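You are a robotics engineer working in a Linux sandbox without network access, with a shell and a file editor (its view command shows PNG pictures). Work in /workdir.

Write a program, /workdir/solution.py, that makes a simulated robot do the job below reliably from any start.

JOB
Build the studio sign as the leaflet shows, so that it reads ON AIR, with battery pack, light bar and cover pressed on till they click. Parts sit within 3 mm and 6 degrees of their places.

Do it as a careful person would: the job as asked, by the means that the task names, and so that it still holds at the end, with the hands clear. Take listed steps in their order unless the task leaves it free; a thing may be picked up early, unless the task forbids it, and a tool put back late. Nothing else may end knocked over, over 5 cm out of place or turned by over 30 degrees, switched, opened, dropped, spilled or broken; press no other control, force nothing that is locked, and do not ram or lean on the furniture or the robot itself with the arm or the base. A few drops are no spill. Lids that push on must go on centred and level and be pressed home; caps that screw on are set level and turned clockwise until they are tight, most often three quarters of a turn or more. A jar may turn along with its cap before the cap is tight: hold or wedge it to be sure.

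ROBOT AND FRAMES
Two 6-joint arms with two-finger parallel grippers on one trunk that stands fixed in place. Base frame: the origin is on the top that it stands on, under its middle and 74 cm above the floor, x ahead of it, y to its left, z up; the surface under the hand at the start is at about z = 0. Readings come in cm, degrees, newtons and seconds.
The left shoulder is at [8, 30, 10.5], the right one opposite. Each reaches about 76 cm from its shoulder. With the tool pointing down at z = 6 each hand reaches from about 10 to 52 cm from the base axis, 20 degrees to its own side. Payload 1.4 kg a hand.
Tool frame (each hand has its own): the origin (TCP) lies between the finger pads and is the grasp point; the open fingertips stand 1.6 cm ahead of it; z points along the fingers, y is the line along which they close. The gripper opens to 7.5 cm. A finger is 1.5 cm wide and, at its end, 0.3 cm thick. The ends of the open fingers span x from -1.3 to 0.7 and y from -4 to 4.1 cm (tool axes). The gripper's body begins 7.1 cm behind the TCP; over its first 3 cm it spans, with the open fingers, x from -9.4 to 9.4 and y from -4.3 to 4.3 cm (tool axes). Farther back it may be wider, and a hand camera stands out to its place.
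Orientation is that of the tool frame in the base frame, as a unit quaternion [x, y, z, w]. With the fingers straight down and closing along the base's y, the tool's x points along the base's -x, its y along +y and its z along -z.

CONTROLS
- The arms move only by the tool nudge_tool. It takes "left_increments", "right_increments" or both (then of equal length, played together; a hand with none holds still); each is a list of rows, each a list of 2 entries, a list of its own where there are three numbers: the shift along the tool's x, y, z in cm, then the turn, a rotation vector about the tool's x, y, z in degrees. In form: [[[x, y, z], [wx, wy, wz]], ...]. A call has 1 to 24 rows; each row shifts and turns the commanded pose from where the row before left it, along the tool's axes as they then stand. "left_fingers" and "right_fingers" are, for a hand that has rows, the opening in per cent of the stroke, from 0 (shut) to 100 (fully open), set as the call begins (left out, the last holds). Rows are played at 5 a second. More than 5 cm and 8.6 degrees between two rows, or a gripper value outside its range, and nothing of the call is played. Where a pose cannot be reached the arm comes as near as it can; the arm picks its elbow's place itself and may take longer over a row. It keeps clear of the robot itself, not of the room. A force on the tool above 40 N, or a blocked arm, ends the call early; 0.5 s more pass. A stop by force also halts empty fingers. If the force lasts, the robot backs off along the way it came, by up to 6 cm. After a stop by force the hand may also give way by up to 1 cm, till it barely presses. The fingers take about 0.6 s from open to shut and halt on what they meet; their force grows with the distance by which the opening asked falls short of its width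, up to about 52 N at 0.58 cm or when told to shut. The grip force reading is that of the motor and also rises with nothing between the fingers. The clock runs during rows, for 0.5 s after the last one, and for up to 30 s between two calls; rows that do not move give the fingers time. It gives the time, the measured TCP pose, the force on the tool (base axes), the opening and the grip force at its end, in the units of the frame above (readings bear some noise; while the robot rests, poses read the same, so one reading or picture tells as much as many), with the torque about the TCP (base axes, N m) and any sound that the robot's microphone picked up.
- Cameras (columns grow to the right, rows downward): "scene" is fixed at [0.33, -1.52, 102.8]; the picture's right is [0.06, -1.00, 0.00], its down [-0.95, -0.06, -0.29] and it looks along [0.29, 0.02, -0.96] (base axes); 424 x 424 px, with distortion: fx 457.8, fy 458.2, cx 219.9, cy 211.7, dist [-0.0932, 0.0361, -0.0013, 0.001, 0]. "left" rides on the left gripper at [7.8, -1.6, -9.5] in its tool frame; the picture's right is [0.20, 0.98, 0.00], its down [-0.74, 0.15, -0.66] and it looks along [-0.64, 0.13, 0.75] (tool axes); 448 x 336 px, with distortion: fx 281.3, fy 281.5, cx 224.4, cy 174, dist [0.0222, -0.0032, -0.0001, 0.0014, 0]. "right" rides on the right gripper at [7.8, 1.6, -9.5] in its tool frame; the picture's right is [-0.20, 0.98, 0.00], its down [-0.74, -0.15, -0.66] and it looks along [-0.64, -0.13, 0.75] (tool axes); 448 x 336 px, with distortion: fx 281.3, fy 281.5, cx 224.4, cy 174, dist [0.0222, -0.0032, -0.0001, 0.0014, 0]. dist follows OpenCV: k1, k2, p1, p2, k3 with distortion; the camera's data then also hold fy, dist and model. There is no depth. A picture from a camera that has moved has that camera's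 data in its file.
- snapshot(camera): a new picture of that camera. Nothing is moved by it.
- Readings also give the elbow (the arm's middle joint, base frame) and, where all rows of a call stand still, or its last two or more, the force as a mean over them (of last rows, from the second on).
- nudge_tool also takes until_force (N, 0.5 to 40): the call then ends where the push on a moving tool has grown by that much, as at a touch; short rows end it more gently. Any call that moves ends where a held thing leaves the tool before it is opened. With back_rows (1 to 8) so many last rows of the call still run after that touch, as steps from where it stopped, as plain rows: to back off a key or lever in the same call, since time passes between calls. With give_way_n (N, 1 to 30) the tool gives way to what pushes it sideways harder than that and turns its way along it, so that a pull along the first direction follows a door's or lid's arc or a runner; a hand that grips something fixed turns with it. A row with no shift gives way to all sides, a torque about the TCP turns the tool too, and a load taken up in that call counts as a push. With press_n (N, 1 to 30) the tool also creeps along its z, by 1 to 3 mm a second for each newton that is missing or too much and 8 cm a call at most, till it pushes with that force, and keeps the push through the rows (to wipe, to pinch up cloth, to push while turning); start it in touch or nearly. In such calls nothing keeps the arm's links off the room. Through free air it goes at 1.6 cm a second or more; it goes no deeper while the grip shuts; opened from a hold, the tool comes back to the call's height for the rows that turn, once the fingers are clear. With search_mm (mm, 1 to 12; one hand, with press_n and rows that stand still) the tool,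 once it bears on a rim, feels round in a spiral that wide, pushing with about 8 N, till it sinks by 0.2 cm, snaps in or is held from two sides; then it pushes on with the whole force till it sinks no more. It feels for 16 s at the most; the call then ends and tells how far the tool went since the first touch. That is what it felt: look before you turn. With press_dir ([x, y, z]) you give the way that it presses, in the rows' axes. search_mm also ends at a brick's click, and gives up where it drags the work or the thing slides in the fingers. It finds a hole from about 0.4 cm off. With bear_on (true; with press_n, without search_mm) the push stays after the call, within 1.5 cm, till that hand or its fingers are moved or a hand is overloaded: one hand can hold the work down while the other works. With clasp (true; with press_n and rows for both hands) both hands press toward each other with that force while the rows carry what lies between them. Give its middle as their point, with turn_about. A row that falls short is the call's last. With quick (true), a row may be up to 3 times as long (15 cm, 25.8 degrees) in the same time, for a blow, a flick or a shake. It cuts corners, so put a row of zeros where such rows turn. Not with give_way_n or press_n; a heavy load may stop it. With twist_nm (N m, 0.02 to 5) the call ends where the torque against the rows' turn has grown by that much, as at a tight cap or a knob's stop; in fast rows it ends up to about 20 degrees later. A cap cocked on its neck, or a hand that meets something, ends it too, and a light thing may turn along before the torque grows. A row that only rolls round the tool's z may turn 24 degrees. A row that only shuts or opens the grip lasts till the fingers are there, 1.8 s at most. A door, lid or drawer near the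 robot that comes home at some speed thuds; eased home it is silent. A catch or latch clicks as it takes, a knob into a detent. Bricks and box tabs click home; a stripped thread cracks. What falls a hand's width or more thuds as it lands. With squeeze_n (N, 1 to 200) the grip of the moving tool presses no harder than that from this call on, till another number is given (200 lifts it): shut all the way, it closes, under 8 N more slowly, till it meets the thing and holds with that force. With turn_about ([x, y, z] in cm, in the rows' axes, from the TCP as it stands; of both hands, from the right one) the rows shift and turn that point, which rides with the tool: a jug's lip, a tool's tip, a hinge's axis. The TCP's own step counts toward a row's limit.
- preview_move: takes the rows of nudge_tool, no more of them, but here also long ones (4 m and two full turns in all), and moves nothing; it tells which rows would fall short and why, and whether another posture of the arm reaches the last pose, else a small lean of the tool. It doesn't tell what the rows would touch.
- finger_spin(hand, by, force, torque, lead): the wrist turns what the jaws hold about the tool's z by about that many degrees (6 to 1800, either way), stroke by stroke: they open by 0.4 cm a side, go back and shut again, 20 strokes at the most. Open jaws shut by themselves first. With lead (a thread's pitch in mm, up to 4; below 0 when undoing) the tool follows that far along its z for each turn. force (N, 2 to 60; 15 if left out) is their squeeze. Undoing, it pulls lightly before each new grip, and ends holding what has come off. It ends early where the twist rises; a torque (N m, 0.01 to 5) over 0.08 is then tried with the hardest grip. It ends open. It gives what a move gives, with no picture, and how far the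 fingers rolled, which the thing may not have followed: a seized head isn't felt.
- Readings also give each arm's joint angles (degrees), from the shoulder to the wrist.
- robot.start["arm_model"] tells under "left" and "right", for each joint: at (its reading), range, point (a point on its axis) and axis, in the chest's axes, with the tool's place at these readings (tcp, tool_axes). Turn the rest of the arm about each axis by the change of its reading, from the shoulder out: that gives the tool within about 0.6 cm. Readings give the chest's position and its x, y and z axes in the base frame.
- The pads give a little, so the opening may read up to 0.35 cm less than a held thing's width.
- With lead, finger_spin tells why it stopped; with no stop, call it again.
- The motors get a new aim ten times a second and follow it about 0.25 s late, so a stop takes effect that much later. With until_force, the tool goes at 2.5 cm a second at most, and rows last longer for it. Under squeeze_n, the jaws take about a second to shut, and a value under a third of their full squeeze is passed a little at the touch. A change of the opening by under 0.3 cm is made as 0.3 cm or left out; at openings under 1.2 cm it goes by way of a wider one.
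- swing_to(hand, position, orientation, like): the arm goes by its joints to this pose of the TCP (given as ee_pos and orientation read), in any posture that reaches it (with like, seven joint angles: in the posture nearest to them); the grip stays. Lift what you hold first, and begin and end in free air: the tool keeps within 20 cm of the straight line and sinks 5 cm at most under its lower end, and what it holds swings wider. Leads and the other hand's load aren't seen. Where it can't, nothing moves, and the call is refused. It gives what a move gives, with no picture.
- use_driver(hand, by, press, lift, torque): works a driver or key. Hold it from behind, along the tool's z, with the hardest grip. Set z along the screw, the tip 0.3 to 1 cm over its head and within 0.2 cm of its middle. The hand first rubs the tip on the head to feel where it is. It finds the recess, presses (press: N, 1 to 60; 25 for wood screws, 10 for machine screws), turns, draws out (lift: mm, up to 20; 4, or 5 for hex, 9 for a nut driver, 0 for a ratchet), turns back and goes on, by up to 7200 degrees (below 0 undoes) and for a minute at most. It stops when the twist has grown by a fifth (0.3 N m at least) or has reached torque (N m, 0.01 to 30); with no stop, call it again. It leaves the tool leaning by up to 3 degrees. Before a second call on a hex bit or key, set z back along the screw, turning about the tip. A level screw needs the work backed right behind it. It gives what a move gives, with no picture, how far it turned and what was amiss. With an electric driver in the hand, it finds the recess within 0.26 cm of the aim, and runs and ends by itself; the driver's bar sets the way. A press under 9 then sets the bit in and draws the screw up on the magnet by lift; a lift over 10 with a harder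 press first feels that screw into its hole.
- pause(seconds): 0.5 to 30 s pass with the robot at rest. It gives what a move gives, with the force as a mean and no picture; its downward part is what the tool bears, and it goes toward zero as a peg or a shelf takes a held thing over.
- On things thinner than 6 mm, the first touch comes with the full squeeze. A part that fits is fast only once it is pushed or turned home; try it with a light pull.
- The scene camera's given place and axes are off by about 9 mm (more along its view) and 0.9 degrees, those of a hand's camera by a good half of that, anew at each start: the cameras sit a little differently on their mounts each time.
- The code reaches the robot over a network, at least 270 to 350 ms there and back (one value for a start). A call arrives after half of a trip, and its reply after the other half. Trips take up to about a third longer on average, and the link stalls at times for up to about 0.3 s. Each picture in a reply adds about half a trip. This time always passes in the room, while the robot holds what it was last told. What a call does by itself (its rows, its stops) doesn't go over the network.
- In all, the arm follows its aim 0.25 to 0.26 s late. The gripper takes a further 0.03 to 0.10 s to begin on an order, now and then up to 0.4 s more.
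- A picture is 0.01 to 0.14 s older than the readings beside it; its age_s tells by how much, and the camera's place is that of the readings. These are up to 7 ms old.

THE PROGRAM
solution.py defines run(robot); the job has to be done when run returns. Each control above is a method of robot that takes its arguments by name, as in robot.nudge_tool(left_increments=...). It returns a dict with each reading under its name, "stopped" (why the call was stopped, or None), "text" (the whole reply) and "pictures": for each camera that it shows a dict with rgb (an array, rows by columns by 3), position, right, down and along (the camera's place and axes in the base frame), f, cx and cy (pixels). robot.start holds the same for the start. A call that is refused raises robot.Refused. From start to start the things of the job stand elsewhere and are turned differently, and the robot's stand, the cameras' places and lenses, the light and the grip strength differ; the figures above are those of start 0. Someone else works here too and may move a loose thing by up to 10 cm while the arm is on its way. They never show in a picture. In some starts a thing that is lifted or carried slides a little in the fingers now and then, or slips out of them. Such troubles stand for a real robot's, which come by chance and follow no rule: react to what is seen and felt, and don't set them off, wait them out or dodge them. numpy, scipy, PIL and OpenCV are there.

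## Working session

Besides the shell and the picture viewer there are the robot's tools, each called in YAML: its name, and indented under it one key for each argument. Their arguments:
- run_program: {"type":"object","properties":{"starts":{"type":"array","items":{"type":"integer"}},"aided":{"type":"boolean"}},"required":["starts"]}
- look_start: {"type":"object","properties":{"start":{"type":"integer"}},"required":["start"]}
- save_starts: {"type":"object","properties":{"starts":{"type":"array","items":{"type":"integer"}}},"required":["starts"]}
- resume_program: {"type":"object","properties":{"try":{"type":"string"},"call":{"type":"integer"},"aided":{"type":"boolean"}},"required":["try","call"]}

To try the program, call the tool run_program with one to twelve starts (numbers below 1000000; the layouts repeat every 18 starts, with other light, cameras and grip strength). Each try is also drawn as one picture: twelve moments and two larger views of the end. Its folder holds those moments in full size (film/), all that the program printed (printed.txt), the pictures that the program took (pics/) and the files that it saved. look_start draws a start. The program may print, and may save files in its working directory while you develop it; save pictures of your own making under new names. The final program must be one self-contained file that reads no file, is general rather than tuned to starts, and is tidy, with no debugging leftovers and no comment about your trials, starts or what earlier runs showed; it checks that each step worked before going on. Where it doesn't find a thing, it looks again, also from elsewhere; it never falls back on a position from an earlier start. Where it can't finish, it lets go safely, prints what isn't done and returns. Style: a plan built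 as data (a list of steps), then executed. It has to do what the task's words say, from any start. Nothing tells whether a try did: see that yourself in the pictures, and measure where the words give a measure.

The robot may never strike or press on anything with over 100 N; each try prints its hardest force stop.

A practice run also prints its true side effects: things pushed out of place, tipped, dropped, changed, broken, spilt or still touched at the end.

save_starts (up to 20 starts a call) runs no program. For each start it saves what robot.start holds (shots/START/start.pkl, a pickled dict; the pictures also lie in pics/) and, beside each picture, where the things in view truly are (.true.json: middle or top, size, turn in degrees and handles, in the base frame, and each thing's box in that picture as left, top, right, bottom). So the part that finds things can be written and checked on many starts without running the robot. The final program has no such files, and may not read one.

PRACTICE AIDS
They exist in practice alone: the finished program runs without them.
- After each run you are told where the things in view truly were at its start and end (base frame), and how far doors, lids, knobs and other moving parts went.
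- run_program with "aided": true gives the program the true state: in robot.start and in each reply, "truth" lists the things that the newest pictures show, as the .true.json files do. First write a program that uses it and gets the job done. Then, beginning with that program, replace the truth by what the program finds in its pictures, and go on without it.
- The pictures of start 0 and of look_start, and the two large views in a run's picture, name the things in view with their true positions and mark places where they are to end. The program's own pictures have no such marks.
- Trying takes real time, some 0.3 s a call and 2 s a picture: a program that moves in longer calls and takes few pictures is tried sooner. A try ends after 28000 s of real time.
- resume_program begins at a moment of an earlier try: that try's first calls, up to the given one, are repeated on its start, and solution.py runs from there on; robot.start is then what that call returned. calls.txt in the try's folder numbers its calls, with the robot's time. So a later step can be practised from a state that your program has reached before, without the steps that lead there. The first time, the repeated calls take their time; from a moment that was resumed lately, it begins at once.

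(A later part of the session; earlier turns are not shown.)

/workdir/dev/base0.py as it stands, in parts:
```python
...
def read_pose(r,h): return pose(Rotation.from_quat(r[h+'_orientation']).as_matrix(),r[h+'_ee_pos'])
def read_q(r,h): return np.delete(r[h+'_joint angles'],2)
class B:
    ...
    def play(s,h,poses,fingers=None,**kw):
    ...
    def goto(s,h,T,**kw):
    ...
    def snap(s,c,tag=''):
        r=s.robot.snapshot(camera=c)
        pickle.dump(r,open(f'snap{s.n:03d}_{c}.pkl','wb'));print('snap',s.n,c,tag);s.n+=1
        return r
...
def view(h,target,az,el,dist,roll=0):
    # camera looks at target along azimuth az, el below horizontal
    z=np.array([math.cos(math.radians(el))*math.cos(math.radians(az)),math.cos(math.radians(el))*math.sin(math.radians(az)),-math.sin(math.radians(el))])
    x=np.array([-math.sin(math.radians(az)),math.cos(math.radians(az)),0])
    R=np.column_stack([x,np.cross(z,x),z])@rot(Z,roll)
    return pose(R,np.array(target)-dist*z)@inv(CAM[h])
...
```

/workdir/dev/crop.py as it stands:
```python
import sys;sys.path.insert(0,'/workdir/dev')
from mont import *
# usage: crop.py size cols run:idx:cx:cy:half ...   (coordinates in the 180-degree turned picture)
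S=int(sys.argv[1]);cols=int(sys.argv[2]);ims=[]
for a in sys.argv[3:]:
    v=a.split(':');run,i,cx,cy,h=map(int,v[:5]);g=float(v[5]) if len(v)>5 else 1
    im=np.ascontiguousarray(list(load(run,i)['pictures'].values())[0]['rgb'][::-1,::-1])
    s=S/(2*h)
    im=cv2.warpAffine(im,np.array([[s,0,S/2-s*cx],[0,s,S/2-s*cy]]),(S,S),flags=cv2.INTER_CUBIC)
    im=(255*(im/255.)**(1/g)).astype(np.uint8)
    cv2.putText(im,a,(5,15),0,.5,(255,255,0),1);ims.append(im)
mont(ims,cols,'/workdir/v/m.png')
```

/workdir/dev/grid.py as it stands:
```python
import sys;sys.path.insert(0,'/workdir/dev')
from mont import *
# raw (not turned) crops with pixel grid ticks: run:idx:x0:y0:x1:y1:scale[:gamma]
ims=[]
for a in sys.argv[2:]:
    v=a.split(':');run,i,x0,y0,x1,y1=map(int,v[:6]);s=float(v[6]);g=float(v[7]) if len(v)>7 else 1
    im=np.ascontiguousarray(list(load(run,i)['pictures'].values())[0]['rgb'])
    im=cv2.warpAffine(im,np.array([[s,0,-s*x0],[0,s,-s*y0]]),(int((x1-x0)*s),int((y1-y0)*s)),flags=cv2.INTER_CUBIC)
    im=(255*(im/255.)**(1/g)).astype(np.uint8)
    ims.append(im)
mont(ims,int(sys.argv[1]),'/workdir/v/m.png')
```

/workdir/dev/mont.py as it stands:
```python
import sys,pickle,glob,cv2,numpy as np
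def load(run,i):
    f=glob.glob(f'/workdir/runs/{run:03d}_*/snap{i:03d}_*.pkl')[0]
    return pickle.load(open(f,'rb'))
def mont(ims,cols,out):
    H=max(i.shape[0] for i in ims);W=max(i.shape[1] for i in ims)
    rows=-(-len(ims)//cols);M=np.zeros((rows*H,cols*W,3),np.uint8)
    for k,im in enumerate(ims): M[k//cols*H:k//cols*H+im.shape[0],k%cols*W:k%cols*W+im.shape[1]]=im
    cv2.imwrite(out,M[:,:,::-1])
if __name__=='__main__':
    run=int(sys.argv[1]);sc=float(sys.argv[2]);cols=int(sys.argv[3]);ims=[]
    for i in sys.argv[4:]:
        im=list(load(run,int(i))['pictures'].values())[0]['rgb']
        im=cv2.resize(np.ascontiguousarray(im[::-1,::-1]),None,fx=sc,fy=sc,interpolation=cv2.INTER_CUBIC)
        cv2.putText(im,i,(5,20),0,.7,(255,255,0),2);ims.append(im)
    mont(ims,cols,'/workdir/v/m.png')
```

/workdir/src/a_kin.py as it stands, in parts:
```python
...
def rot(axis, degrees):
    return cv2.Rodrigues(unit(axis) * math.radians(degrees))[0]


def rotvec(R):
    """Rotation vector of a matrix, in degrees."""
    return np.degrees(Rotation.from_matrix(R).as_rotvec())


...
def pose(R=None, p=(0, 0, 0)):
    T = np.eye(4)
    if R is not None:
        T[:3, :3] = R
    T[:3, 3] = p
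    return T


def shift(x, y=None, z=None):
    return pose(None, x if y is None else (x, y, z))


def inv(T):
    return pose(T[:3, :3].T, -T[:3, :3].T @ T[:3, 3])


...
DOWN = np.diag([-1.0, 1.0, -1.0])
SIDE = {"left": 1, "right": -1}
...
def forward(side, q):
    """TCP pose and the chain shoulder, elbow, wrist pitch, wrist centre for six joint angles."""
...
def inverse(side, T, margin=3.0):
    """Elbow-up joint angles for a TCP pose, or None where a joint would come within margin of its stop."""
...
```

View /workdir/v/m.png

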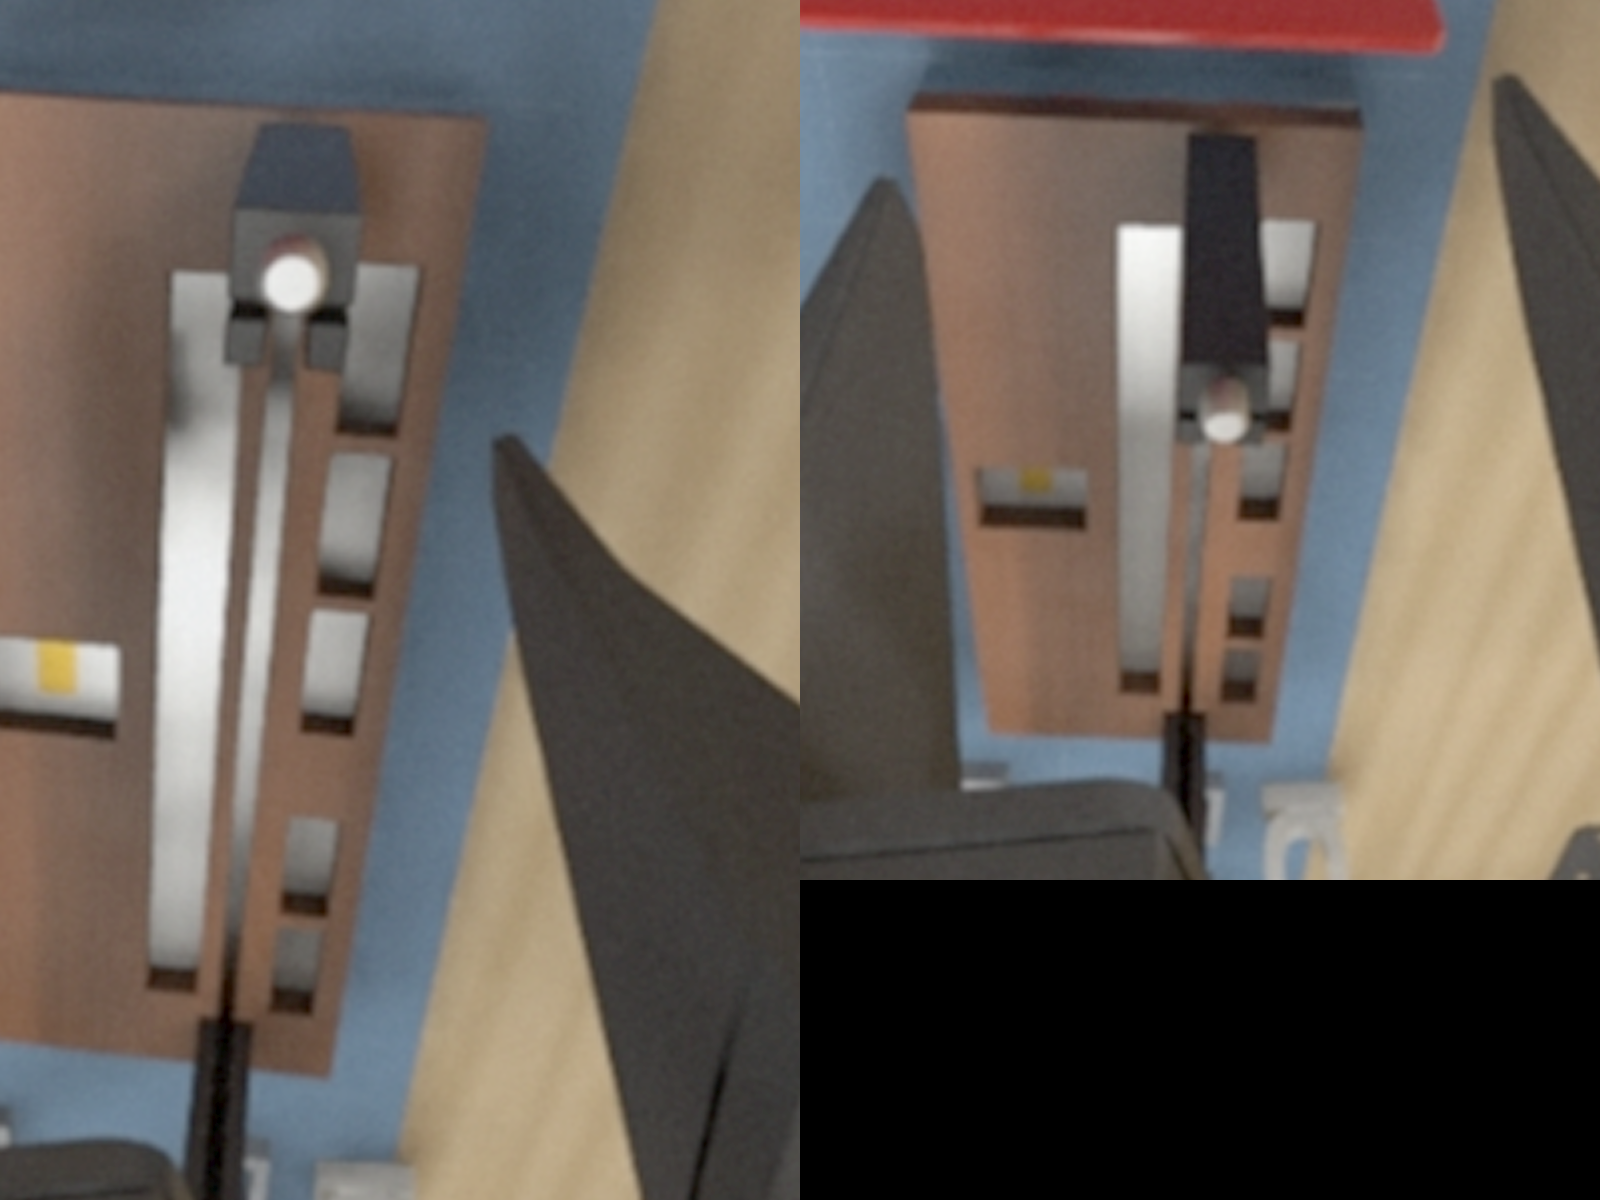

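```bash
cd /workdir; cat > /tmp/t.py <<'E'
import sys;sys.path.insert(0,'/workdir/dev')
from mont import *
exec(open('/workdir/src/a_kin.py').read())
np.set_printoptions(precision=2,suppress=True)
def cam(p): return np.array([[p['f'],0,p['cx']],[0,p['fy'],p['cy']],[0,0,1]]),np.array(p['dist'],float)
p=load(3,5)['pictures']['right'];K,D=cam(p)
f=lambda x,y:(130+(x-800)/4,110+y/4)
ip=np.array([f(908,112),f(1362,127),f(1271,742),f(989,730)])
op=np.array([[5.15,-13,2],[-5.15,-13,2],[-5.15,13,2],[5.15,13,2.]])
ok,r,t=cv2.solvePnP(op,ip,K,D,flags=cv2.SOLVEPNP_IPPE);T=inv(pose(cv2.Rodrigues(r)[0],t.ravel()))
N=pose(np.column_stack([p['right'],p['down'],p['along']]),p['position']-np.array([29.15,-4,0]))
print(T,N,rotvec(T[:3,:3]@N[:3,:3].T),cv2.projectPoints(op,r,t,K,D)[0].reshape(-1,2)-ip)
def bp(uv,ax=2,v=2):
    d=T[:3,:3]@np.append(cv2.undistortPoints(np.array([[uv]],float),K,D).ravel(),1);return T[:3,3]+d*(v-T[ax,3])/d[ax]
for n,q in dict(bat=[(979,465),(1088,468),(1086,529),(981,526)],bar=[(1117,225),(1120,693),(1159,694)],R=[(1317,219),(1302,326)],I=[(1300,342),(1288,431)],A=[(1279,519),(1238,518)],N=[(1231,576),(1271,577),(1263,637),(1227,636)],O=[(1225,647),(1256,702),(1222,701)],post=[(1189,133),(1256,135),(1165,711),(1203,712)],groove=[(1190,470),(1210,470)]).items(): print(n,*[bp(f(*a)) for a in q])
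for q in [(914,94),(1358,108)]: print('bottom',bp(f(*q),1,-13))
for q in [(1183,361),(1267,364)]: print('post top',bp(f(*q),1,-12.7))
print('pin',bp(f(1223,424),1,-12.1))
print('floor',bp(f(1030,508),1,1.4),bp(f(1140,675),1,10.1))
print('board',bp(f(1495,0),2,.6),bp(f(1333,760),2,.6))
p=load(3,3)['pictures']['right'];K,D=cam(p)
f=lambda x,y:(180+(x)/4,20+y/4)
E
python3 /tmp/t.py; python3 - <<'E'
import json
for s in [1,2,5,6,9]:
    for t in json.load(open(f'/workdir/shots/{s}/pics/000_scene.true.json'))['things']:
        if t['name'] in('light bar','n-shaped letter') : print(s,t)
E
```

```text
[[  1.     0.    -0.02   2.03]
 [  0.02   0.45   0.89 -32.19]
 [  0.01  -0.89   0.45  -6.72]
 [  0.     0.     0.     1.  ]] [[ -1.     0.     0.02  -1.85]
 [  0.01   0.77   0.63 -25.61]
 [ -0.01   0.63  -0.77  24.03]
 [  0.     0.     0.     1.  ]] [  0.02 175.73 -37.3 ] [[ 115.06   47.27]
 [-135.68   42.8 ]
 [ -63.36  -42.36]
 [  72.58  -38.66]]
bat [-4.06 -1.96  2.  ] [-1.07 -1.75  2.  ] [-1.78  5.52  2.  ] [-5.25  5.22  2.  ]
bar [  0.65 -15.96   2.  ] [-3.95 58.51  2.  ] [-1.02 58.87  2.  ]
R [  3.9  -16.18   2.  ] [  4.02 -11.8    2.  ]
I [  4.04 -10.98   2.  ] [ 4.21 -5.18  2.  ]
A [4.56 3.87 2.  ] [3.25 3.8  2.  ]
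N [ 3.26 13.24  2.  ] [ 4.84 13.35  2.  ] [ 5.33 29.29  2.  ] [ 3.46 29.1   2.  ]
O [ 3.44 33.18  2.  ] [ 6.53 64.    2.  ] [ 3.83 63.59  2.  ]
post [  1.85 -18.72   2.  ] [  2.8  -18.67   2.  ] [-0.95 73.15  2.  ] [ 2.35 73.6   2.  ]
groove [ 1.75 -1.64  2.  ] [ 2.31 -1.65  2.  ]
bottom [ -3.91 -13.     6.64]
bottom [  5.21 -13.     6.31]
post top [  1.71 -12.7    0.9 ]
post top [  3.26 -12.7    0.85]
pin [  2.45 -12.1   -0.11]
floor [-3.08  1.4   1.66] [-0.07 10.1  -2.05]
board [  4.93 -23.29   0.6 ] [ 18.45 119.88   0.6 ]
1 {'name': 'n-shaped letter', 'centre': [53.6, 29.2, 0.6], 'size': [3.3, 1.2, 5.8], 'yaw': 114.0, 'tilt': 91, 'foot_top_z': [0.0, 1.2], 'box': [193, 138, 204, 151]}
1 {'name': 'light bar', 'centre': [39.5, 0.0, 1.7], 'size': [20.0, 1.4, 2.2], 'yaw': -90.0, 'tilt': 0, 'foot_top_z': [0.6, 2.8], 'box': [238, 197, 308, 229]}
2 {'name': 'n-shaped letter', 'centre': [35.5, 18.0, 3.5], 'size': [3.3, 1.2, 5.8], 'yaw': -90.0, 'tilt': 0, 'foot_top_z': [0.6, 6.4], 'box': [170, 175, 186, 191]}
2 {'name': 'light bar', 'centre': [42.3, 4.9, 1.3], 'size': [20.0, 1.4, 2.2], 'yaw': 63.0, 'tilt': 90, 'foot_top_z': [0.6, 2.0], 'box': [207, 149, 267, 210]}
5 {'name': 'n-shaped letter', 'centre': [35.5, 18.0, 3.5], 'size': [3.3, 1.2, 5.8], 'yaw': -90.0, 'tilt': 0, 'foot_top_z': [0.6, 6.4], 'box': [141, 176, 157, 190]}
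5 {'name': 'light bar', 'centre': [39.5, 0.0, 1.7], 'size': [20.0, 1.4, 2.2], 'yaw': -90.0, 'tilt': 0, 'foot_top_z': [0.6, 2.8], 'box': [176, 148, 251, 170]}
6 {'name': 'n-shaped letter', 'centre': [41.0, 4.5, 3.5], 'size': [3.3, 1.2, 5.8], 'yaw': -99.0, 'tilt': 0, 'foot_top_z': [0.6, 6.4], 'box': [157, 157, 171, 173]}
6 {'name': 'light bar', 'centre': [45.1, -16.9, 1.3], 'size': [20.0, 1.4, 2.2], 'yaw': 110.0, 'tilt': 90, 'foot_top_z': [0.6, 2.0], 'box': [205, 175, 263, 185]}
9 {'name': 'n-shaped letter', 'centre': [35.5, 18.0, 3.5], 'size': [3.3, 1.2, 5.8], 'yaw': -90.0, 'tilt': 0, 'foot_top_z': [0.6, 6.4], 'box': [126, 173, 145, 188]}
9 {'name': 'light bar', 'centre': [42.6, 3.1, 1.3], 'size': [20.0, 1.4, 2.2], 'yaw': 77.0, 'tilt': 90, 'foot_top_z': [0.6, 2.0], 'box': [154, 141, 238, 157]}
```

```bash
cd /workdir; python3 - <<'E'
s=open('/tmp/t.py').read()
s=s.replace("ok,r,t=cv2.solvePnP(op,ip,K,D,flags=cv2.SOLVEPNP_IPPE);","N=inv(pose(np.column_stack([p['right'],p['down'],p['along']]),p['position']-np.array([29.15,-4,0])));ok,r,t=cv2.solvePnP(op,ip,K,D,cv2.Rodrigues(N[:3,:3])[0],N[:3,3:].copy(),True);")
exec(s)
E
```

```text
[[ -1.    -0.04  -0.    -1.06]
 [ -0.03   0.79   0.61 -26.08]
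 [ -0.02   0.61  -0.79  24.14]
 [  0.     0.     0.     1.  ]] [[ -1.     0.     0.02  -1.85]
 [  0.01   0.77   0.63 -25.61]
 [ -0.01   0.63  -0.77  24.03]
 [  0.     0.     0.     1.  ]] [-1.96 -0.51  2.32] [[-0.03 -0.23]
 [-0.02  0.21]
 [-0.04 -0.18]
 [ 0.12  0.2 ]]
bat [ 4.44 -1.27  2.  ] [ 1.28 -1.31  2.  ] [1.39 1.42 2.  ] [4.59 1.46 2.  ]
bar [  0.41 -10.03   2.  ] [ 0.37 10.24  2.  ] [-1.   10.21  2.  ]
R [ -4.4  -10.43   2.  ] [-4.37 -7.02  2.  ]
I [-4.37 -6.47  2.  ] [-4.36 -3.14  2.  ]
A [-4.42  0.62  2.  ] [-3.19  0.65  2.  ]
N [-3.14  3.44  2.  ] [-4.4   3.42  2.  ] [-4.39  6.61  2.  ] [-3.19  6.63  2.  ]
O [-3.16  7.26  2.  ] [-4.43 10.48  2.  ] [-3.23 10.5   2.  ]
post [ -1.24 -12.7    2.  ] [ -2.77 -12.71   2.  ] [-1.24 11.27  2.  ] [-2.59 11.24  2.  ]
groove [-1.68 -1.39  2.  ] [-2.25 -1.42  2.  ]
bottom [  5.17 -13.     1.22]
bottom [ -5.16 -13.     1.11]
post top [ -1.24 -12.7    9.64]
post top [ -2.71 -12.7    9.64]
pin [ -1.96 -12.1   10.54]
floor [3.19 1.4  1.29] [-0.3  10.1   1.36]
board [ -7.92 -15.56   0.6 ] [-7.96 16.66  0.6 ]
```

```bash
cd /workdir; cat > dev/e2.py <<'E'
def run(robot):
    b=B(robot)
    home={h:pose(rot(Y,-10)@DOWN,[38,30*SIDE[h],18]) for h in SIDE}
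    for h in SIDE: b.goto(h,home[h])
    # finger pictures against the wall/leaflet-free wood
    for h in SIDE:
        q=np.array([-75,20,90,60,90,0.]) if h=='right' else np.array([100,0,110,60,90,0.])
        T=forward(h,q)[0];print(T)
        b.goto(h,shift(0,0,0)@forward(h,np.array([q[0],0,80,70,90,0.]))[0])
        b.goto(h,forward(h,np.array([q[0],-5,100,70,90,0.]))[0])
        for f in [100,80,60,45,30,16,5,0]:
            r=b.play(h,[b.cmd[h]]*3,fingers=f);print(f,r[h+'_opening'],r[h+'_finger_force']);b.snap(h,str(f))
        b.play(h,[b.cmd[h]]*3,fingers=100)
        b.goto(h,home[h])
    # right gripper seen from the left camera
    for roll,f in [(0,100),(90,100),(90,20),(-90,20)]:
        b.goto('right',pose(rot(Z,roll)@rot(X,0)@rot(Y,0)@DOWN,[30,-8,15.5]) if inverse('right',pose(rot(Z,roll)@DOWN,[30,-8,15.5])) is not None else pose(rot(Z,roll/3)@DOWN,[30,-8,15.5]),fingers=f)
        T=view('left',(30,-8,21),-90,15,36,0);b.goto('left',T);b.snap('left',str(roll))
    b.goto('left',home['left']);b.goto('right',home['right'],fingers=100)
    # small steps
    h='right';T0=pose(DOWN,[35,-22,14.]);b.goto(h,T0);log=[]
    for ax in range(3):
        for d in [.2]*8+[-.2]*16+[.2]*8:
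            r=b.play(h,[shift(d*np.eye(3)[ax])@b.cmd[h]]);log.append((b.cmd[h],read_pose(r,h),read_q(r,h),r[h+'_force']))
    pickle.dump(log,open('log.pkl','wb'))
E
cat src/a_kin.py dev/base0.py dev/e2.py > solution.py
cat > /tmp/t.py <<'E'
exec(open('/workdir/solution.py').read())
for h,a in(('right',-75),('left',100)): print(forward(h,np.array([a,-5,100,70,90,0.]))[0])
T=view('left',(30,-8,21),-90,15,36,0);print(T,inverse('left',T))
for roll in (0,90,-90,-30): print(inverse('right',pose(rot(Z,roll)@DOWN,[30,-8,15.5])))
E
python3 /tmp/t.py
```

```text
[[ -0.25   0.97   0.07  12.88]
 [  0.93   0.26  -0.25 -55.69]
 [ -0.26   0.    -0.97  16.29]
 [  0.     0.     0.     1.  ]]
[[ 0.17  0.98 -0.04  1.38]
 [ 0.95 -0.17 -0.25  3.81]
 [-0.26  0.   -0.97 16.29]
 [ 0.    0.    0.    1.  ]]
[[ 0.2   0.98 -0.   30.01]
 [ 0.81 -0.17 -0.56 14.87]
 [-0.55  0.11 -0.83 26.87]
 [ 0.    0.    0.    1.  ]] None
None
None
None
[35.45 15.77 79.73 84.5  90.   65.45]
```

```bash
cd /workdir; python3 - <<'E'
s=open('dev/e2.py').read()
s=s.replace("q=np.array([-75,20,90,60,90,0.]) if h=='right' else np.array([100,0,110,60,90,0.])","q=np.array([-88,20,90,60,90,0.])")
a=s.index("    for roll,f in");e=s.index("    b.goto('left',home['left']);b.goto('right'")
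s=s[:a]+"""    for T,f,V in POSES:
        b.goto('right',T,fingers=f)
        b.goto('left',V);b.snap('left',str(f))
"""+s[e:]
s="""POSES=[]
for roll,f,el in [(0,100,10),(0,20,10),(85,100,10),(85,20,10),(130,100,10),(40,100,0),(-50,50,10)]:
    T=pose(rot([1,0,0],12)@rot([0,1,0],-12)@rot(Z,roll)@DOWN,[33,-10,18])
    V=view('left',(33,-10,22),-75,el,36,0)
    print(inverse('right',T),inverse('left',V),V[:3,3])
    POSES.append((T,f,V))
"""+s
open('dev/e2.py','w').write(s)
E
cat src/a_kin.py dev/base0.py dev/e2.py > solution.py; python3 solution.py
```

```text
[30.54  7.76 84.   71.8  86.01 32.38] [ 30.73 -14.62  90.31  74.3   64.   -48.69] [26.98 12.5  25.86]
[30.54  7.76 84.   71.8  86.01 32.38] [ 30.73 -14.62  90.31  74.3   64.   -48.69] [26.98 12.5  25.86]
[ 41.13   6.38  85.38  71.36  89.06 -42.46] [ 30.73 -14.62  90.31  74.3   64.   -48.69] [26.98 12.5  25.86]
[ 41.13   6.38  85.38  71.36  89.06 -42.46] [ 30.73 -14.62  90.31  74.3   64.   -48.69] [26.98 12.5  25.86]
[ 43.96  -0.34  94.48  68.96  89.88 -84.75] [ 30.73 -14.62  90.31  74.3   64.   -48.69] [26.98 12.5  25.86]
[35.63  9.44 81.2  72.64 87.47 -2.73] [ 24.66 -24.99 111.5   57.31  54.54 -49.92] [26.9  12.81 21.75]
[26.64  1.02 93.62 69.21 84.92 78.63] [ 30.73 -14.62  90.31  74.3   64.   -48.69] [26.98 12.5  25.86]
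```

run_program:
  starts: [0]

```text
start 0: the program ran to its end; ended at 195 s after 162 calls; force stops 0; side effects: none; picture: runs/004_start0/film.png
truly, at the start (base frame, cm): o-shaped letter middle [22.0, 16.8, 3.5], turned -174.0 degrees; n-shaped letter middle [42.9, 28.0, 3.5], turned 75.0 degrees; a-shaped letter middle [53.6, 28.2, 0.6], turned 126.0 degrees; i-shaped letter middle [54.7, 21.6, 0.6], turned 104.0 degrees; r-shaped letter middle [27.3, 23.0, 3.5], turned -134.0 degrees; red panel middle [35.5, -22.3, 4.9], turned 0.0 degrees; light bar middle [42.0, 3.8, 1.3], turned -61.0 degrees; battery pack middle [48.2, -17.0, 2.0], turned -110.0 degrees; sign cover middle [35.5, -33.5, 1.9], turned 0.0 degrees; field recorder middle [48.0, 38.5, 3.1], turned -90.0 degrees; purple t-shirt middle [36.3, -51.2, 4.4], its own corners (two of the hem, then the upper outer ends) [[35.5, -41.8, 0.3], [38.1, -52.2, 0.2], [23.4, -43.1, 1.2], [42.2, -44.3, 0.1]], the middle of its top edge [33.1, -62.2, 0.5], 12% lying open; blue lead middle [33.4, 49.5, 0.3]; headphone amp middle [48.0, 51.5, 3.7], turned -90.0 degrees; blue work board middle [35.5, -4.0, 1.3], turned -90.0 degrees; sign plinth middle [29.1, -4.0, 6.1], turned -90.0 degrees; studio sign leaflet middle [61.2, -4.2, 13.3], turned -90.0 degrees
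truly, at the end (base frame, cm): o-shaped letter middle [22.0, 16.8, 3.5], turned -174.0 degrees; n-shaped letter middle [42.9, 28.0, 3.5], turned 75.0 degrees; a-shaped letter middle [53.6, 28.2, 0.6], turned 126.0 degrees; i-shaped letter middle [54.7, 21.6, 0.6], turned 104.0 degrees; r-shaped letter middle [27.3, 23.0, 3.5], turned -134.0 degrees; red panel middle [35.5, -22.3, 4.9], turned 0.0 degrees; light bar middle [42.0, 3.8, 1.3], turned -61.0 degrees; battery pack middle [48.2, -17.0, 2.0], turned -110.0 degrees; sign cover middle [35.5, -33.5, 1.9], turned 0.0 degrees; field recorder middle [48.0, 38.5, 3.1], turned -90.0 degrees; sign plinth middle [29.1, -4.0, 6.1], turned -90.0 degrees; blue work board middle [35.5, -4.0, 1.3], turned -90.0 degrees; blue lead middle [33.4, 49.5, 0.3]; headphone amp middle [48.0, 51.5, 3.7], turned -90.0 degrees; purple lead middle [25.5, 49.5, 0.3]; purple t-shirt middle [36.3, -51.2, 4.4], its own corners (two of the hem, then the upper outer ends) [[35.5, -41.8, 0.3], [38.1, -52.2, 0.2], [23.4, -43.1, 1.2], [42.2, -44.3, 0.1]], the middle of its top edge [33.1, -62.2, 0.5], 12% lying open
] q [-0.1 11.6 78.6 79.2 89.3  0.3] F [-5.8, -0.8, -4.1] []
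right t 59.6 cmd [ 33. -10.  18.] err [ 0.35 -0.48 -0.45] [-1.92  0.62  0.78] q [30.2  9.3 82.8 73.  86.9 30.8] F [6.3, 3.3, 4.4] []
left t 63.5 cmd [26.98 12.5  25.86] err [ 0.27  0.58 -0.09] [0.85 0.91 2.11] q [ 29.9 -14.2  89.8  75.1  64.9 -47.7] F [3.2, 0.2, 3.9] []
snap 16 left 100
right t 65.5 cmd [ 33. -10.  18.] err [ 0.29 -0.33 -0.43] [-1.17  0.69  0.17] q [30.1  8.9 83.4 72.5 86.6 31.7] F [4.5, 1.9, 2.1] []
left t 66.6 cmd [26.98 12.5  25.86] err [ 0.22  0.51 -0.09] [0.78 0.69 1.75] q [ 30.  -14.2  89.8  75.1  64.8 -47.9] F [2.7, 0.1, 4.0] []
snap 17 left 20
right t 70.4 cmd [ 33. -10.  18.] err [-0.08 -0.01 -0.42] [-0.    2.01 -1.55] q [ 40.6   7.6  84.6  72.3  88.1 -41.1] F [4.7, 3.0, 2.3] []
left t 71.4 cmd [26.98 12.5  25.86] err [ 0.19  0.48 -0.11] [0.74 0.75 1.64] q [ 30.  -14.2  89.9  75.1  64.8 -47.9] F [3.9, 0.0, 3.5] []
snap 18 left 100
right t 73.3 cmd [ 33. -10.  18.] err [-0.03 -0.01 -0.39] [-0.19  1.69 -0.7 ] q [ 40.7   7.6  84.7  72.3  88.2 -42. ] F [3.6, 2.3, 2.7] []
left t 74.3 cmd [26.98 12.5  25.86] err [ 0.17  0.46 -0.1 ] [0.74 0.75 1.64] q [ 30.1 -14.2  89.9  75.   64.7 -47.9] F [2.4, -0.1, 2.4] []
snap 19 left 20
right t 77.2 cmd [ 33. -10.  18.] err [ 0.01 -0.04 -0.3 ] [ 0.17  1.82 -1.3 ] q [ 43.3   0.8  93.5  69.9  88.8 -83.7] F [3.8, 2.5, 3.3] []
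left t 78.2 cmd [26.98 12.5  25.86] err [ 0.15  0.45 -0.12] [0.74 0.75 1.64] q [ 30.1 -14.3  89.9  75.   64.7 -47.9] F [2.9, -0.2, 3.3] []
snap 20 left 100
right t 82.5 cmd [ 33. -10.  18.] err [-0.08 -0.13 -0.02] [-0.55 -1.12  1.33] q [36.1  8.6 82.4 71.8 88.3 -3.9] F [-6.2, -2.9, -5.0] []
left t 83.7 cmd [26.9  12.81 21.75] err [-0.44  0.57 -0.42] [2.42 2.18 1.14] q [ 25.  -24.4 110.6  60.1  56.5 -49.2] F [2.0, -1.6, 4.1] []
snap 21 left 100
right t 88.0 cmd [ 33. -10.  18.] err [ 0.02 -0.04 -0.43] [-1.49  0.55  1.25] q [27.   2.2 92.8 70.  85.8 77.5] F [5.0, 3.7, 4.0] []
left t 89.2 cmd [26.98 12.5  25.86] err [ 0.52 -0.53  0.18] [-2.45 -1.73 -0.78] q [ 30.1 -15.4  91.8  71.3  62.2 -49.4] F [-2.3, 2.1, -4.4] []
snap 22 left 50
left t 93.5 cmd [38. 30. 18.] err [-0.15 -0.42 -0.03] [-0.54 -0.44 -1.66] q [ 0.5 11.6 78.4 79.5 89.2 -1.2] F [-6.7, -0.2, -4.7] []
right t 96.1 cmd [ 38. -30.  18.] err [-0.03  0.48 -0.07] [ 1.14 -0.55 -1.17] q [ 0.2 11.9 78.1 79.5 89.1  1.6] F [-6.5, 0.3, -4.6] []
right t 97.8 cmd [ 35. -22.  14.] err [0.49 0.16 0.82] [ 1.26 -2.18  0.57] q [13.2 15.  82.  80.6 89.3 12.6] F [1.7, -0.6, 2.1] []
```

```bash
cd /workdir; grep -E '^[0-9]+ ' runs/004_start0/printed.txt | tr '\n' ';'; python3 dev/crop.py 450 4 $(for i in 0 3 5 7 8 11 13 15; do echo 4:$i:224:168:224:1.6; done) $(for i in 16 17 18 19 20 21 22; do echo 4:$i:230:150:130:1.8; done)
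python3 - <<'E'
exec(open('/workdir/src/a_kin.py').read())
import pickle
np.set_printoptions(precision=2,suppress=True,linewidth=200)
L=pickle.load(open('/workdir/runs/004_start0/log.pkl','rb'))
for c,m,q,F in L[::2]:
    print(c[:3,3],m[:3,3]-c[:3,3],inverse('right',m,0)-inverse('right',c,0),F)
E
```

```text
100 7.5 0.1;80 6.0 0.0;60 4.51 0.0;45 3.4 0.0;30 2.3 0.1;16 1.21 0.1;5 0.41 0.0;0 0.0 40.1;100 7.5 0.0;80 6.0 0.1;60 4.51 0.0;45 3.4 0.0;30 2.3 0.1;16 1.21 0.0;5 0.41 0.1;0 0.0 40.2;[ 35.2 -22.   14. ] [0.26 0.14 0.64] [-0.18 -1.04 -0.4  -0.5  -0.73 -0.51] [-1.6, -0.2, 0.7]
[ 35.6 -22.   14. ] [-0.12  0.07  0.19] [-0.17 -1.03  0.8  -0.64 -0.74 -0.39] [-4.2, -1.0, -2.9]
[ 36. -22.  14.] [-0.31  0.07  0.07] [-0.09 -1.15  1.3  -0.67 -0.7  -0.21] [-7.2, -1.4, -3.8]
[ 36.4 -22.   14. ] [-0.29  0.15  0.12] [ 0.02 -1.06  1.09 -0.54 -0.71 -0.09] [-7.5, -1.0, -3.1]
[ 36.4 -22.   14. ] [-0.09  0.2   0.06] [ 0.03 -0.59  0.6  -0.52 -0.7  -0.08] [-4.5, 0.4, -1.7]
[ 36. -22.  14.] [0.31 0.25 0.08] [-0.02  0.37 -0.73 -0.15 -0.7  -0.25] [2.8, 0.4, 1.3]
[ 35.6 -22.   14. ] [ 0.43  0.24 -0.14] [-0.09  1.27 -1.29  0.21 -0.75 -0.44] [5.3, 1.0, 2.6]
[ 35.2 -22.   14. ] [ 0.32  0.17 -0.41] [-0.14  1.72 -1.11  0.4  -0.71 -0.49] [7.4, 1.3, 3.2]
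[ 34.8 -22.   14. ] [ 0.3   0.06 -0.31] [-0.26  1.65 -1.22  0.61 -0.59 -0.61] [6.6, 0.4, 3.3]
[ 34.4 -22.   14. ] [ 0.16 -0.02 -0.32] [-0.4   1.6  -1.03  0.81 -0.67 -0.63] [6.6, 0.7, 3.4]
[ 34. -22.  14.] [ 0.11 -0.05 -0.32] [-0.45  1.57 -0.95  0.86 -0.7  -0.69] [7.7, 0.8, 2.8]
[ 33.6 -22.   14. ] [ 0.1  -0.06 -0.32] [-0.45  1.43 -0.77  0.71 -0.68 -0.69] [6.9, 1.3, 2.8]
[ 33.6 -22.   14. ] [-0.05 -0.05 -0.32] [-0.38  1.1  -0.36  0.63 -0.68 -0.61] [3.6, 0.9, 1.8]
[ 34. -22.  14.] [-0.45 -0.05 -0.33] [-0.21  0.22  0.75  0.39 -0.68 -0.45] [-2.0, -0.9, -1.7]
[ 34.4 -22.   14. ] [-0.42  0.02  0.03] [-0.13 -0.52  0.68  0.25 -0.69 -0.24] [-5.0, -1.3, -3.7]
[ 34.8 -22.   14. ] [-0.56  0.05  0.03] [-0.02 -0.92  1.19  0.05 -0.66 -0.02] [-7.2, -1.5, -4.9]
[ 35.  -21.8  14. ] [-0.39  0.    0.07] [-0.17 -0.91  1.02 -0.17 -0.7  -0.28] [-6.0, -1.6, -3.6]
[ 35.  -21.4  14. ] [-0.35 -0.24  0.11] [-0.54 -1.05  1.1  -0.21 -0.67 -0.77] [-6.0, -3.6, -2.4]
[ 35. -21.  14.] [-0.27 -0.16  0.05] [-0.44 -0.85  0.98 -0.31 -0.67 -0.66] [-6.9, -2.8, -4.5]
[ 35.  -20.6  14. ] [-0.25 -0.19  0.02] [-0.48 -0.84  1.04 -0.38 -0.66 -0.71] [-7.4, -2.4, -5.1]
[ 35.  -20.6  14. ] [-0.15  0.09  0.11] [-0.1  -0.67  0.58 -0.35 -0.71 -0.33] [-4.7, -1.8, -3.2]
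[ 35. -21.  14.] [-0.08  0.37  0.12] [ 0.28 -0.46  0.26 -0.35 -0.68  0.4 ] [-3.0, -0.2, -1.7]
[ 35.  -21.4  14. ] [0.04 0.47 0.13] [ 0.36 -0.14 -0.17 -0.23 -0.69  0.71] [-1.9, -0.2, -0.1]
[ 35.  -21.8  14. ] [0.13 0.52 0.13] [ 0.42  0.09 -0.47 -0.15 -0.69  0.66] [-0.2, 0.1, 0.9]
[ 35.  -22.2  14. ] [0.23 0.57 0.12] [ 0.52  0.36 -0.8  -0.06 -0.59  0.75] [2.3, 1.5, 2.4]
[ 35.  -22.6  14. ] [0.32 0.48 0.11] [ 0.33  0.5  -0.96 -0.04 -0.59  0.68] [4.4, 1.3, 3.2]
[ 35. -23.  14.] [ 0.28  0.48 -0.03] [ 0.37  0.73 -0.86  0.01 -0.56  0.72] [4.4, 1.5, 2.6]
[ 35.  -23.4  14. ] [ 0.25  0.48 -0.13] [ 0.36  0.96 -0.87  0.13 -0.63  0.7 ] [6.0, 2.2, 2.7]
[ 35.  -23.4  14. ] [ 0.23  0.35 -0.13] [ 0.22  0.88 -0.77  0.13 -0.52  0.45] [4.5, 1.3, 2.5]
[ 35. -23.  14.] [ 0.18  0.1  -0.15] [-0.15  0.66 -0.44  0.03 -0.52 -0.15] [4.8, -0.1, 1.6]
[ 35.  -22.6  14. ] [ 0.12 -0.03 -0.16] [-0.32  0.46 -0.17 -0.05 -0.52 -0.55] [3.1, -0.3, 1.3]
[ 35.  -22.2  14. ] [ 0.04 -0.1  -0.15] [-0.4   0.24  0.09 -0.1  -0.52 -0.63] [-1.5, -1.2, -1.7]
[ 35.  -22.   14.2] [ 0.   -0.16 -0.33] [-0.48  0.08  0.71 -0.56 -0.52 -0.71] [-1.6, -0.9, -1.7]
[ 35.  -22.   14.6] [-0.08 -0.08 -0.42] [-0.34  0.01  1.03 -0.69 -0.55 -0.57] [-3.4, -1.3, -2.8]
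[ 35. -22.  15.] [-0.11 -0.07 -0.56] [-0.31 -0.1   1.5  -1.05 -0.55 -0.54] [-5.3, -1.5, -4.3]
[ 35.  -22.   15.4] [-0.14 -0.07 -0.38] [-0.3  -0.14  1.14 -0.65 -0.55 -0.53] [-5.6, -2.2, -4.0]
[ 35.  -22.   15.4] [-0.07 -0.04 -0.11] [-0.3  -0.12  0.45 -0.24 -0.61 -0.53] [-3.8, -2.4, -2.3]
[ 35. -22.  15.] [-0.03 -0.06  0.27] [-0.34 -0.03 -0.56  0.57 -0.58 -0.57] [0.5, 0.6, 1.2]
[ 35.  -22.   14.6] [ 0.   -0.03  0.41] [-0.3   0.09 -1.03  0.92 -0.58 -0.53] [3.6, -0.4, 2.8]
[ 35.  -22.   14.2] [ 0.01 -0.01  0.43] [-0.29  0.21 -1.22  1.1  -0.61 -0.52] [3.7, 0.5, 3.2]
[ 35.  -22.   13.8] [ 0.01 -0.03  0.37] [-0.28  0.31 -1.18  1.1  -0.52 -0.51] [4.2, 0.0, 3.0]
[ 35.  -22.   13.4] [-0.06  0.    0.29] [-0.2   0.14 -0.77  0.87 -0.52 -0.43] [3.6, 0.1, 2.7]
[ 35. -22.  13.] [-0.01 -0.01  0.28] [-0.24  0.23 -0.87  0.87 -0.52 -0.47] [4.2, 0.8, 2.7]
[ 35.  -22.   12.6] [0.09 0.01 0.34] [-0.24  0.46 -1.3   1.07 -0.52 -0.47] [3.9, 0.7, 2.8]
[ 35.  -22.   12.6] [0.02 0.02 0.06] [-0.2   0.4  -0.56  0.51 -0.55 -0.54] [2.5, 0.1, 2.0]
[ 35. -22.  13.] [-0.06  0.01 -0.31] [-0.18  0.18  0.55 -0.39 -0.55 -0.53] [-0.7, -0.7, -0.7]
[ 35.  -22.   13.4] [-0.11 -0.01 -0.55] [-0.22  0.24  1.07 -0.74 -0.6  -0.57] [-3.4, -1.5, -3.4]
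[ 35.  -22.   13.8] [-0.14  0.   -0.53] [-0.19  0.16  1.13 -0.72 -0.6  -0.54] [-3.7, -1.8, -4.6]
```

View /workdir/v/m.png

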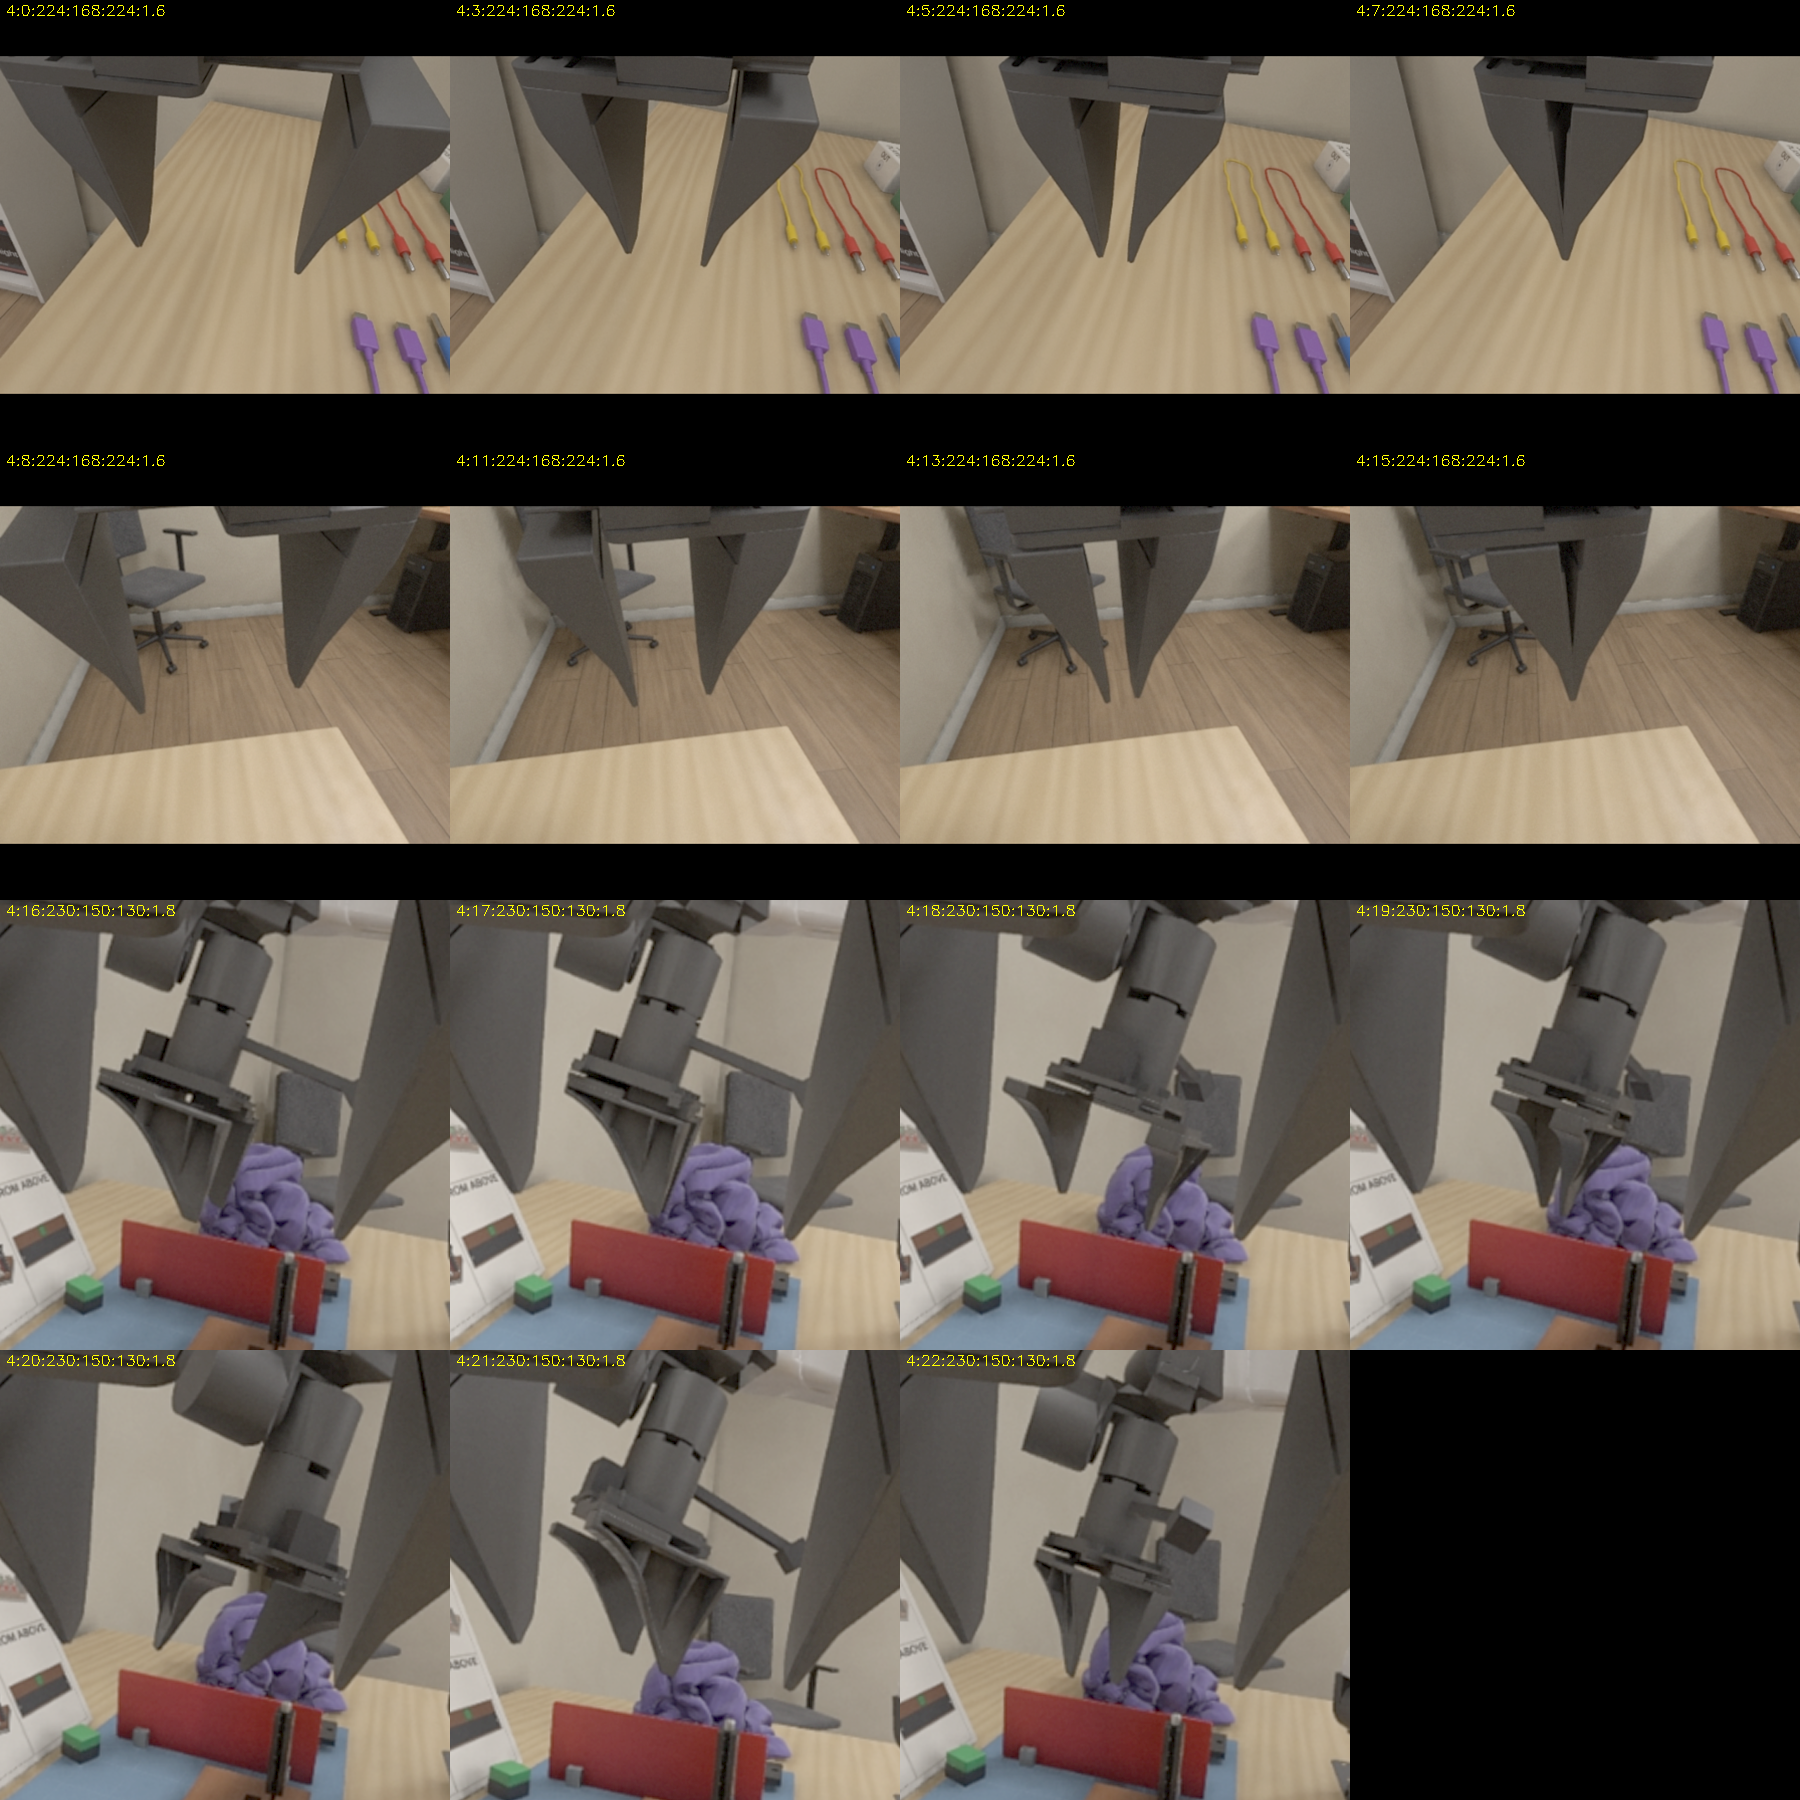

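```bash
cd /workdir; python3 dev/grid.py 1 4:0:0:106:448:336:4:2 4:4:0:106:448:336:4:2
```

```text
(no output)
```

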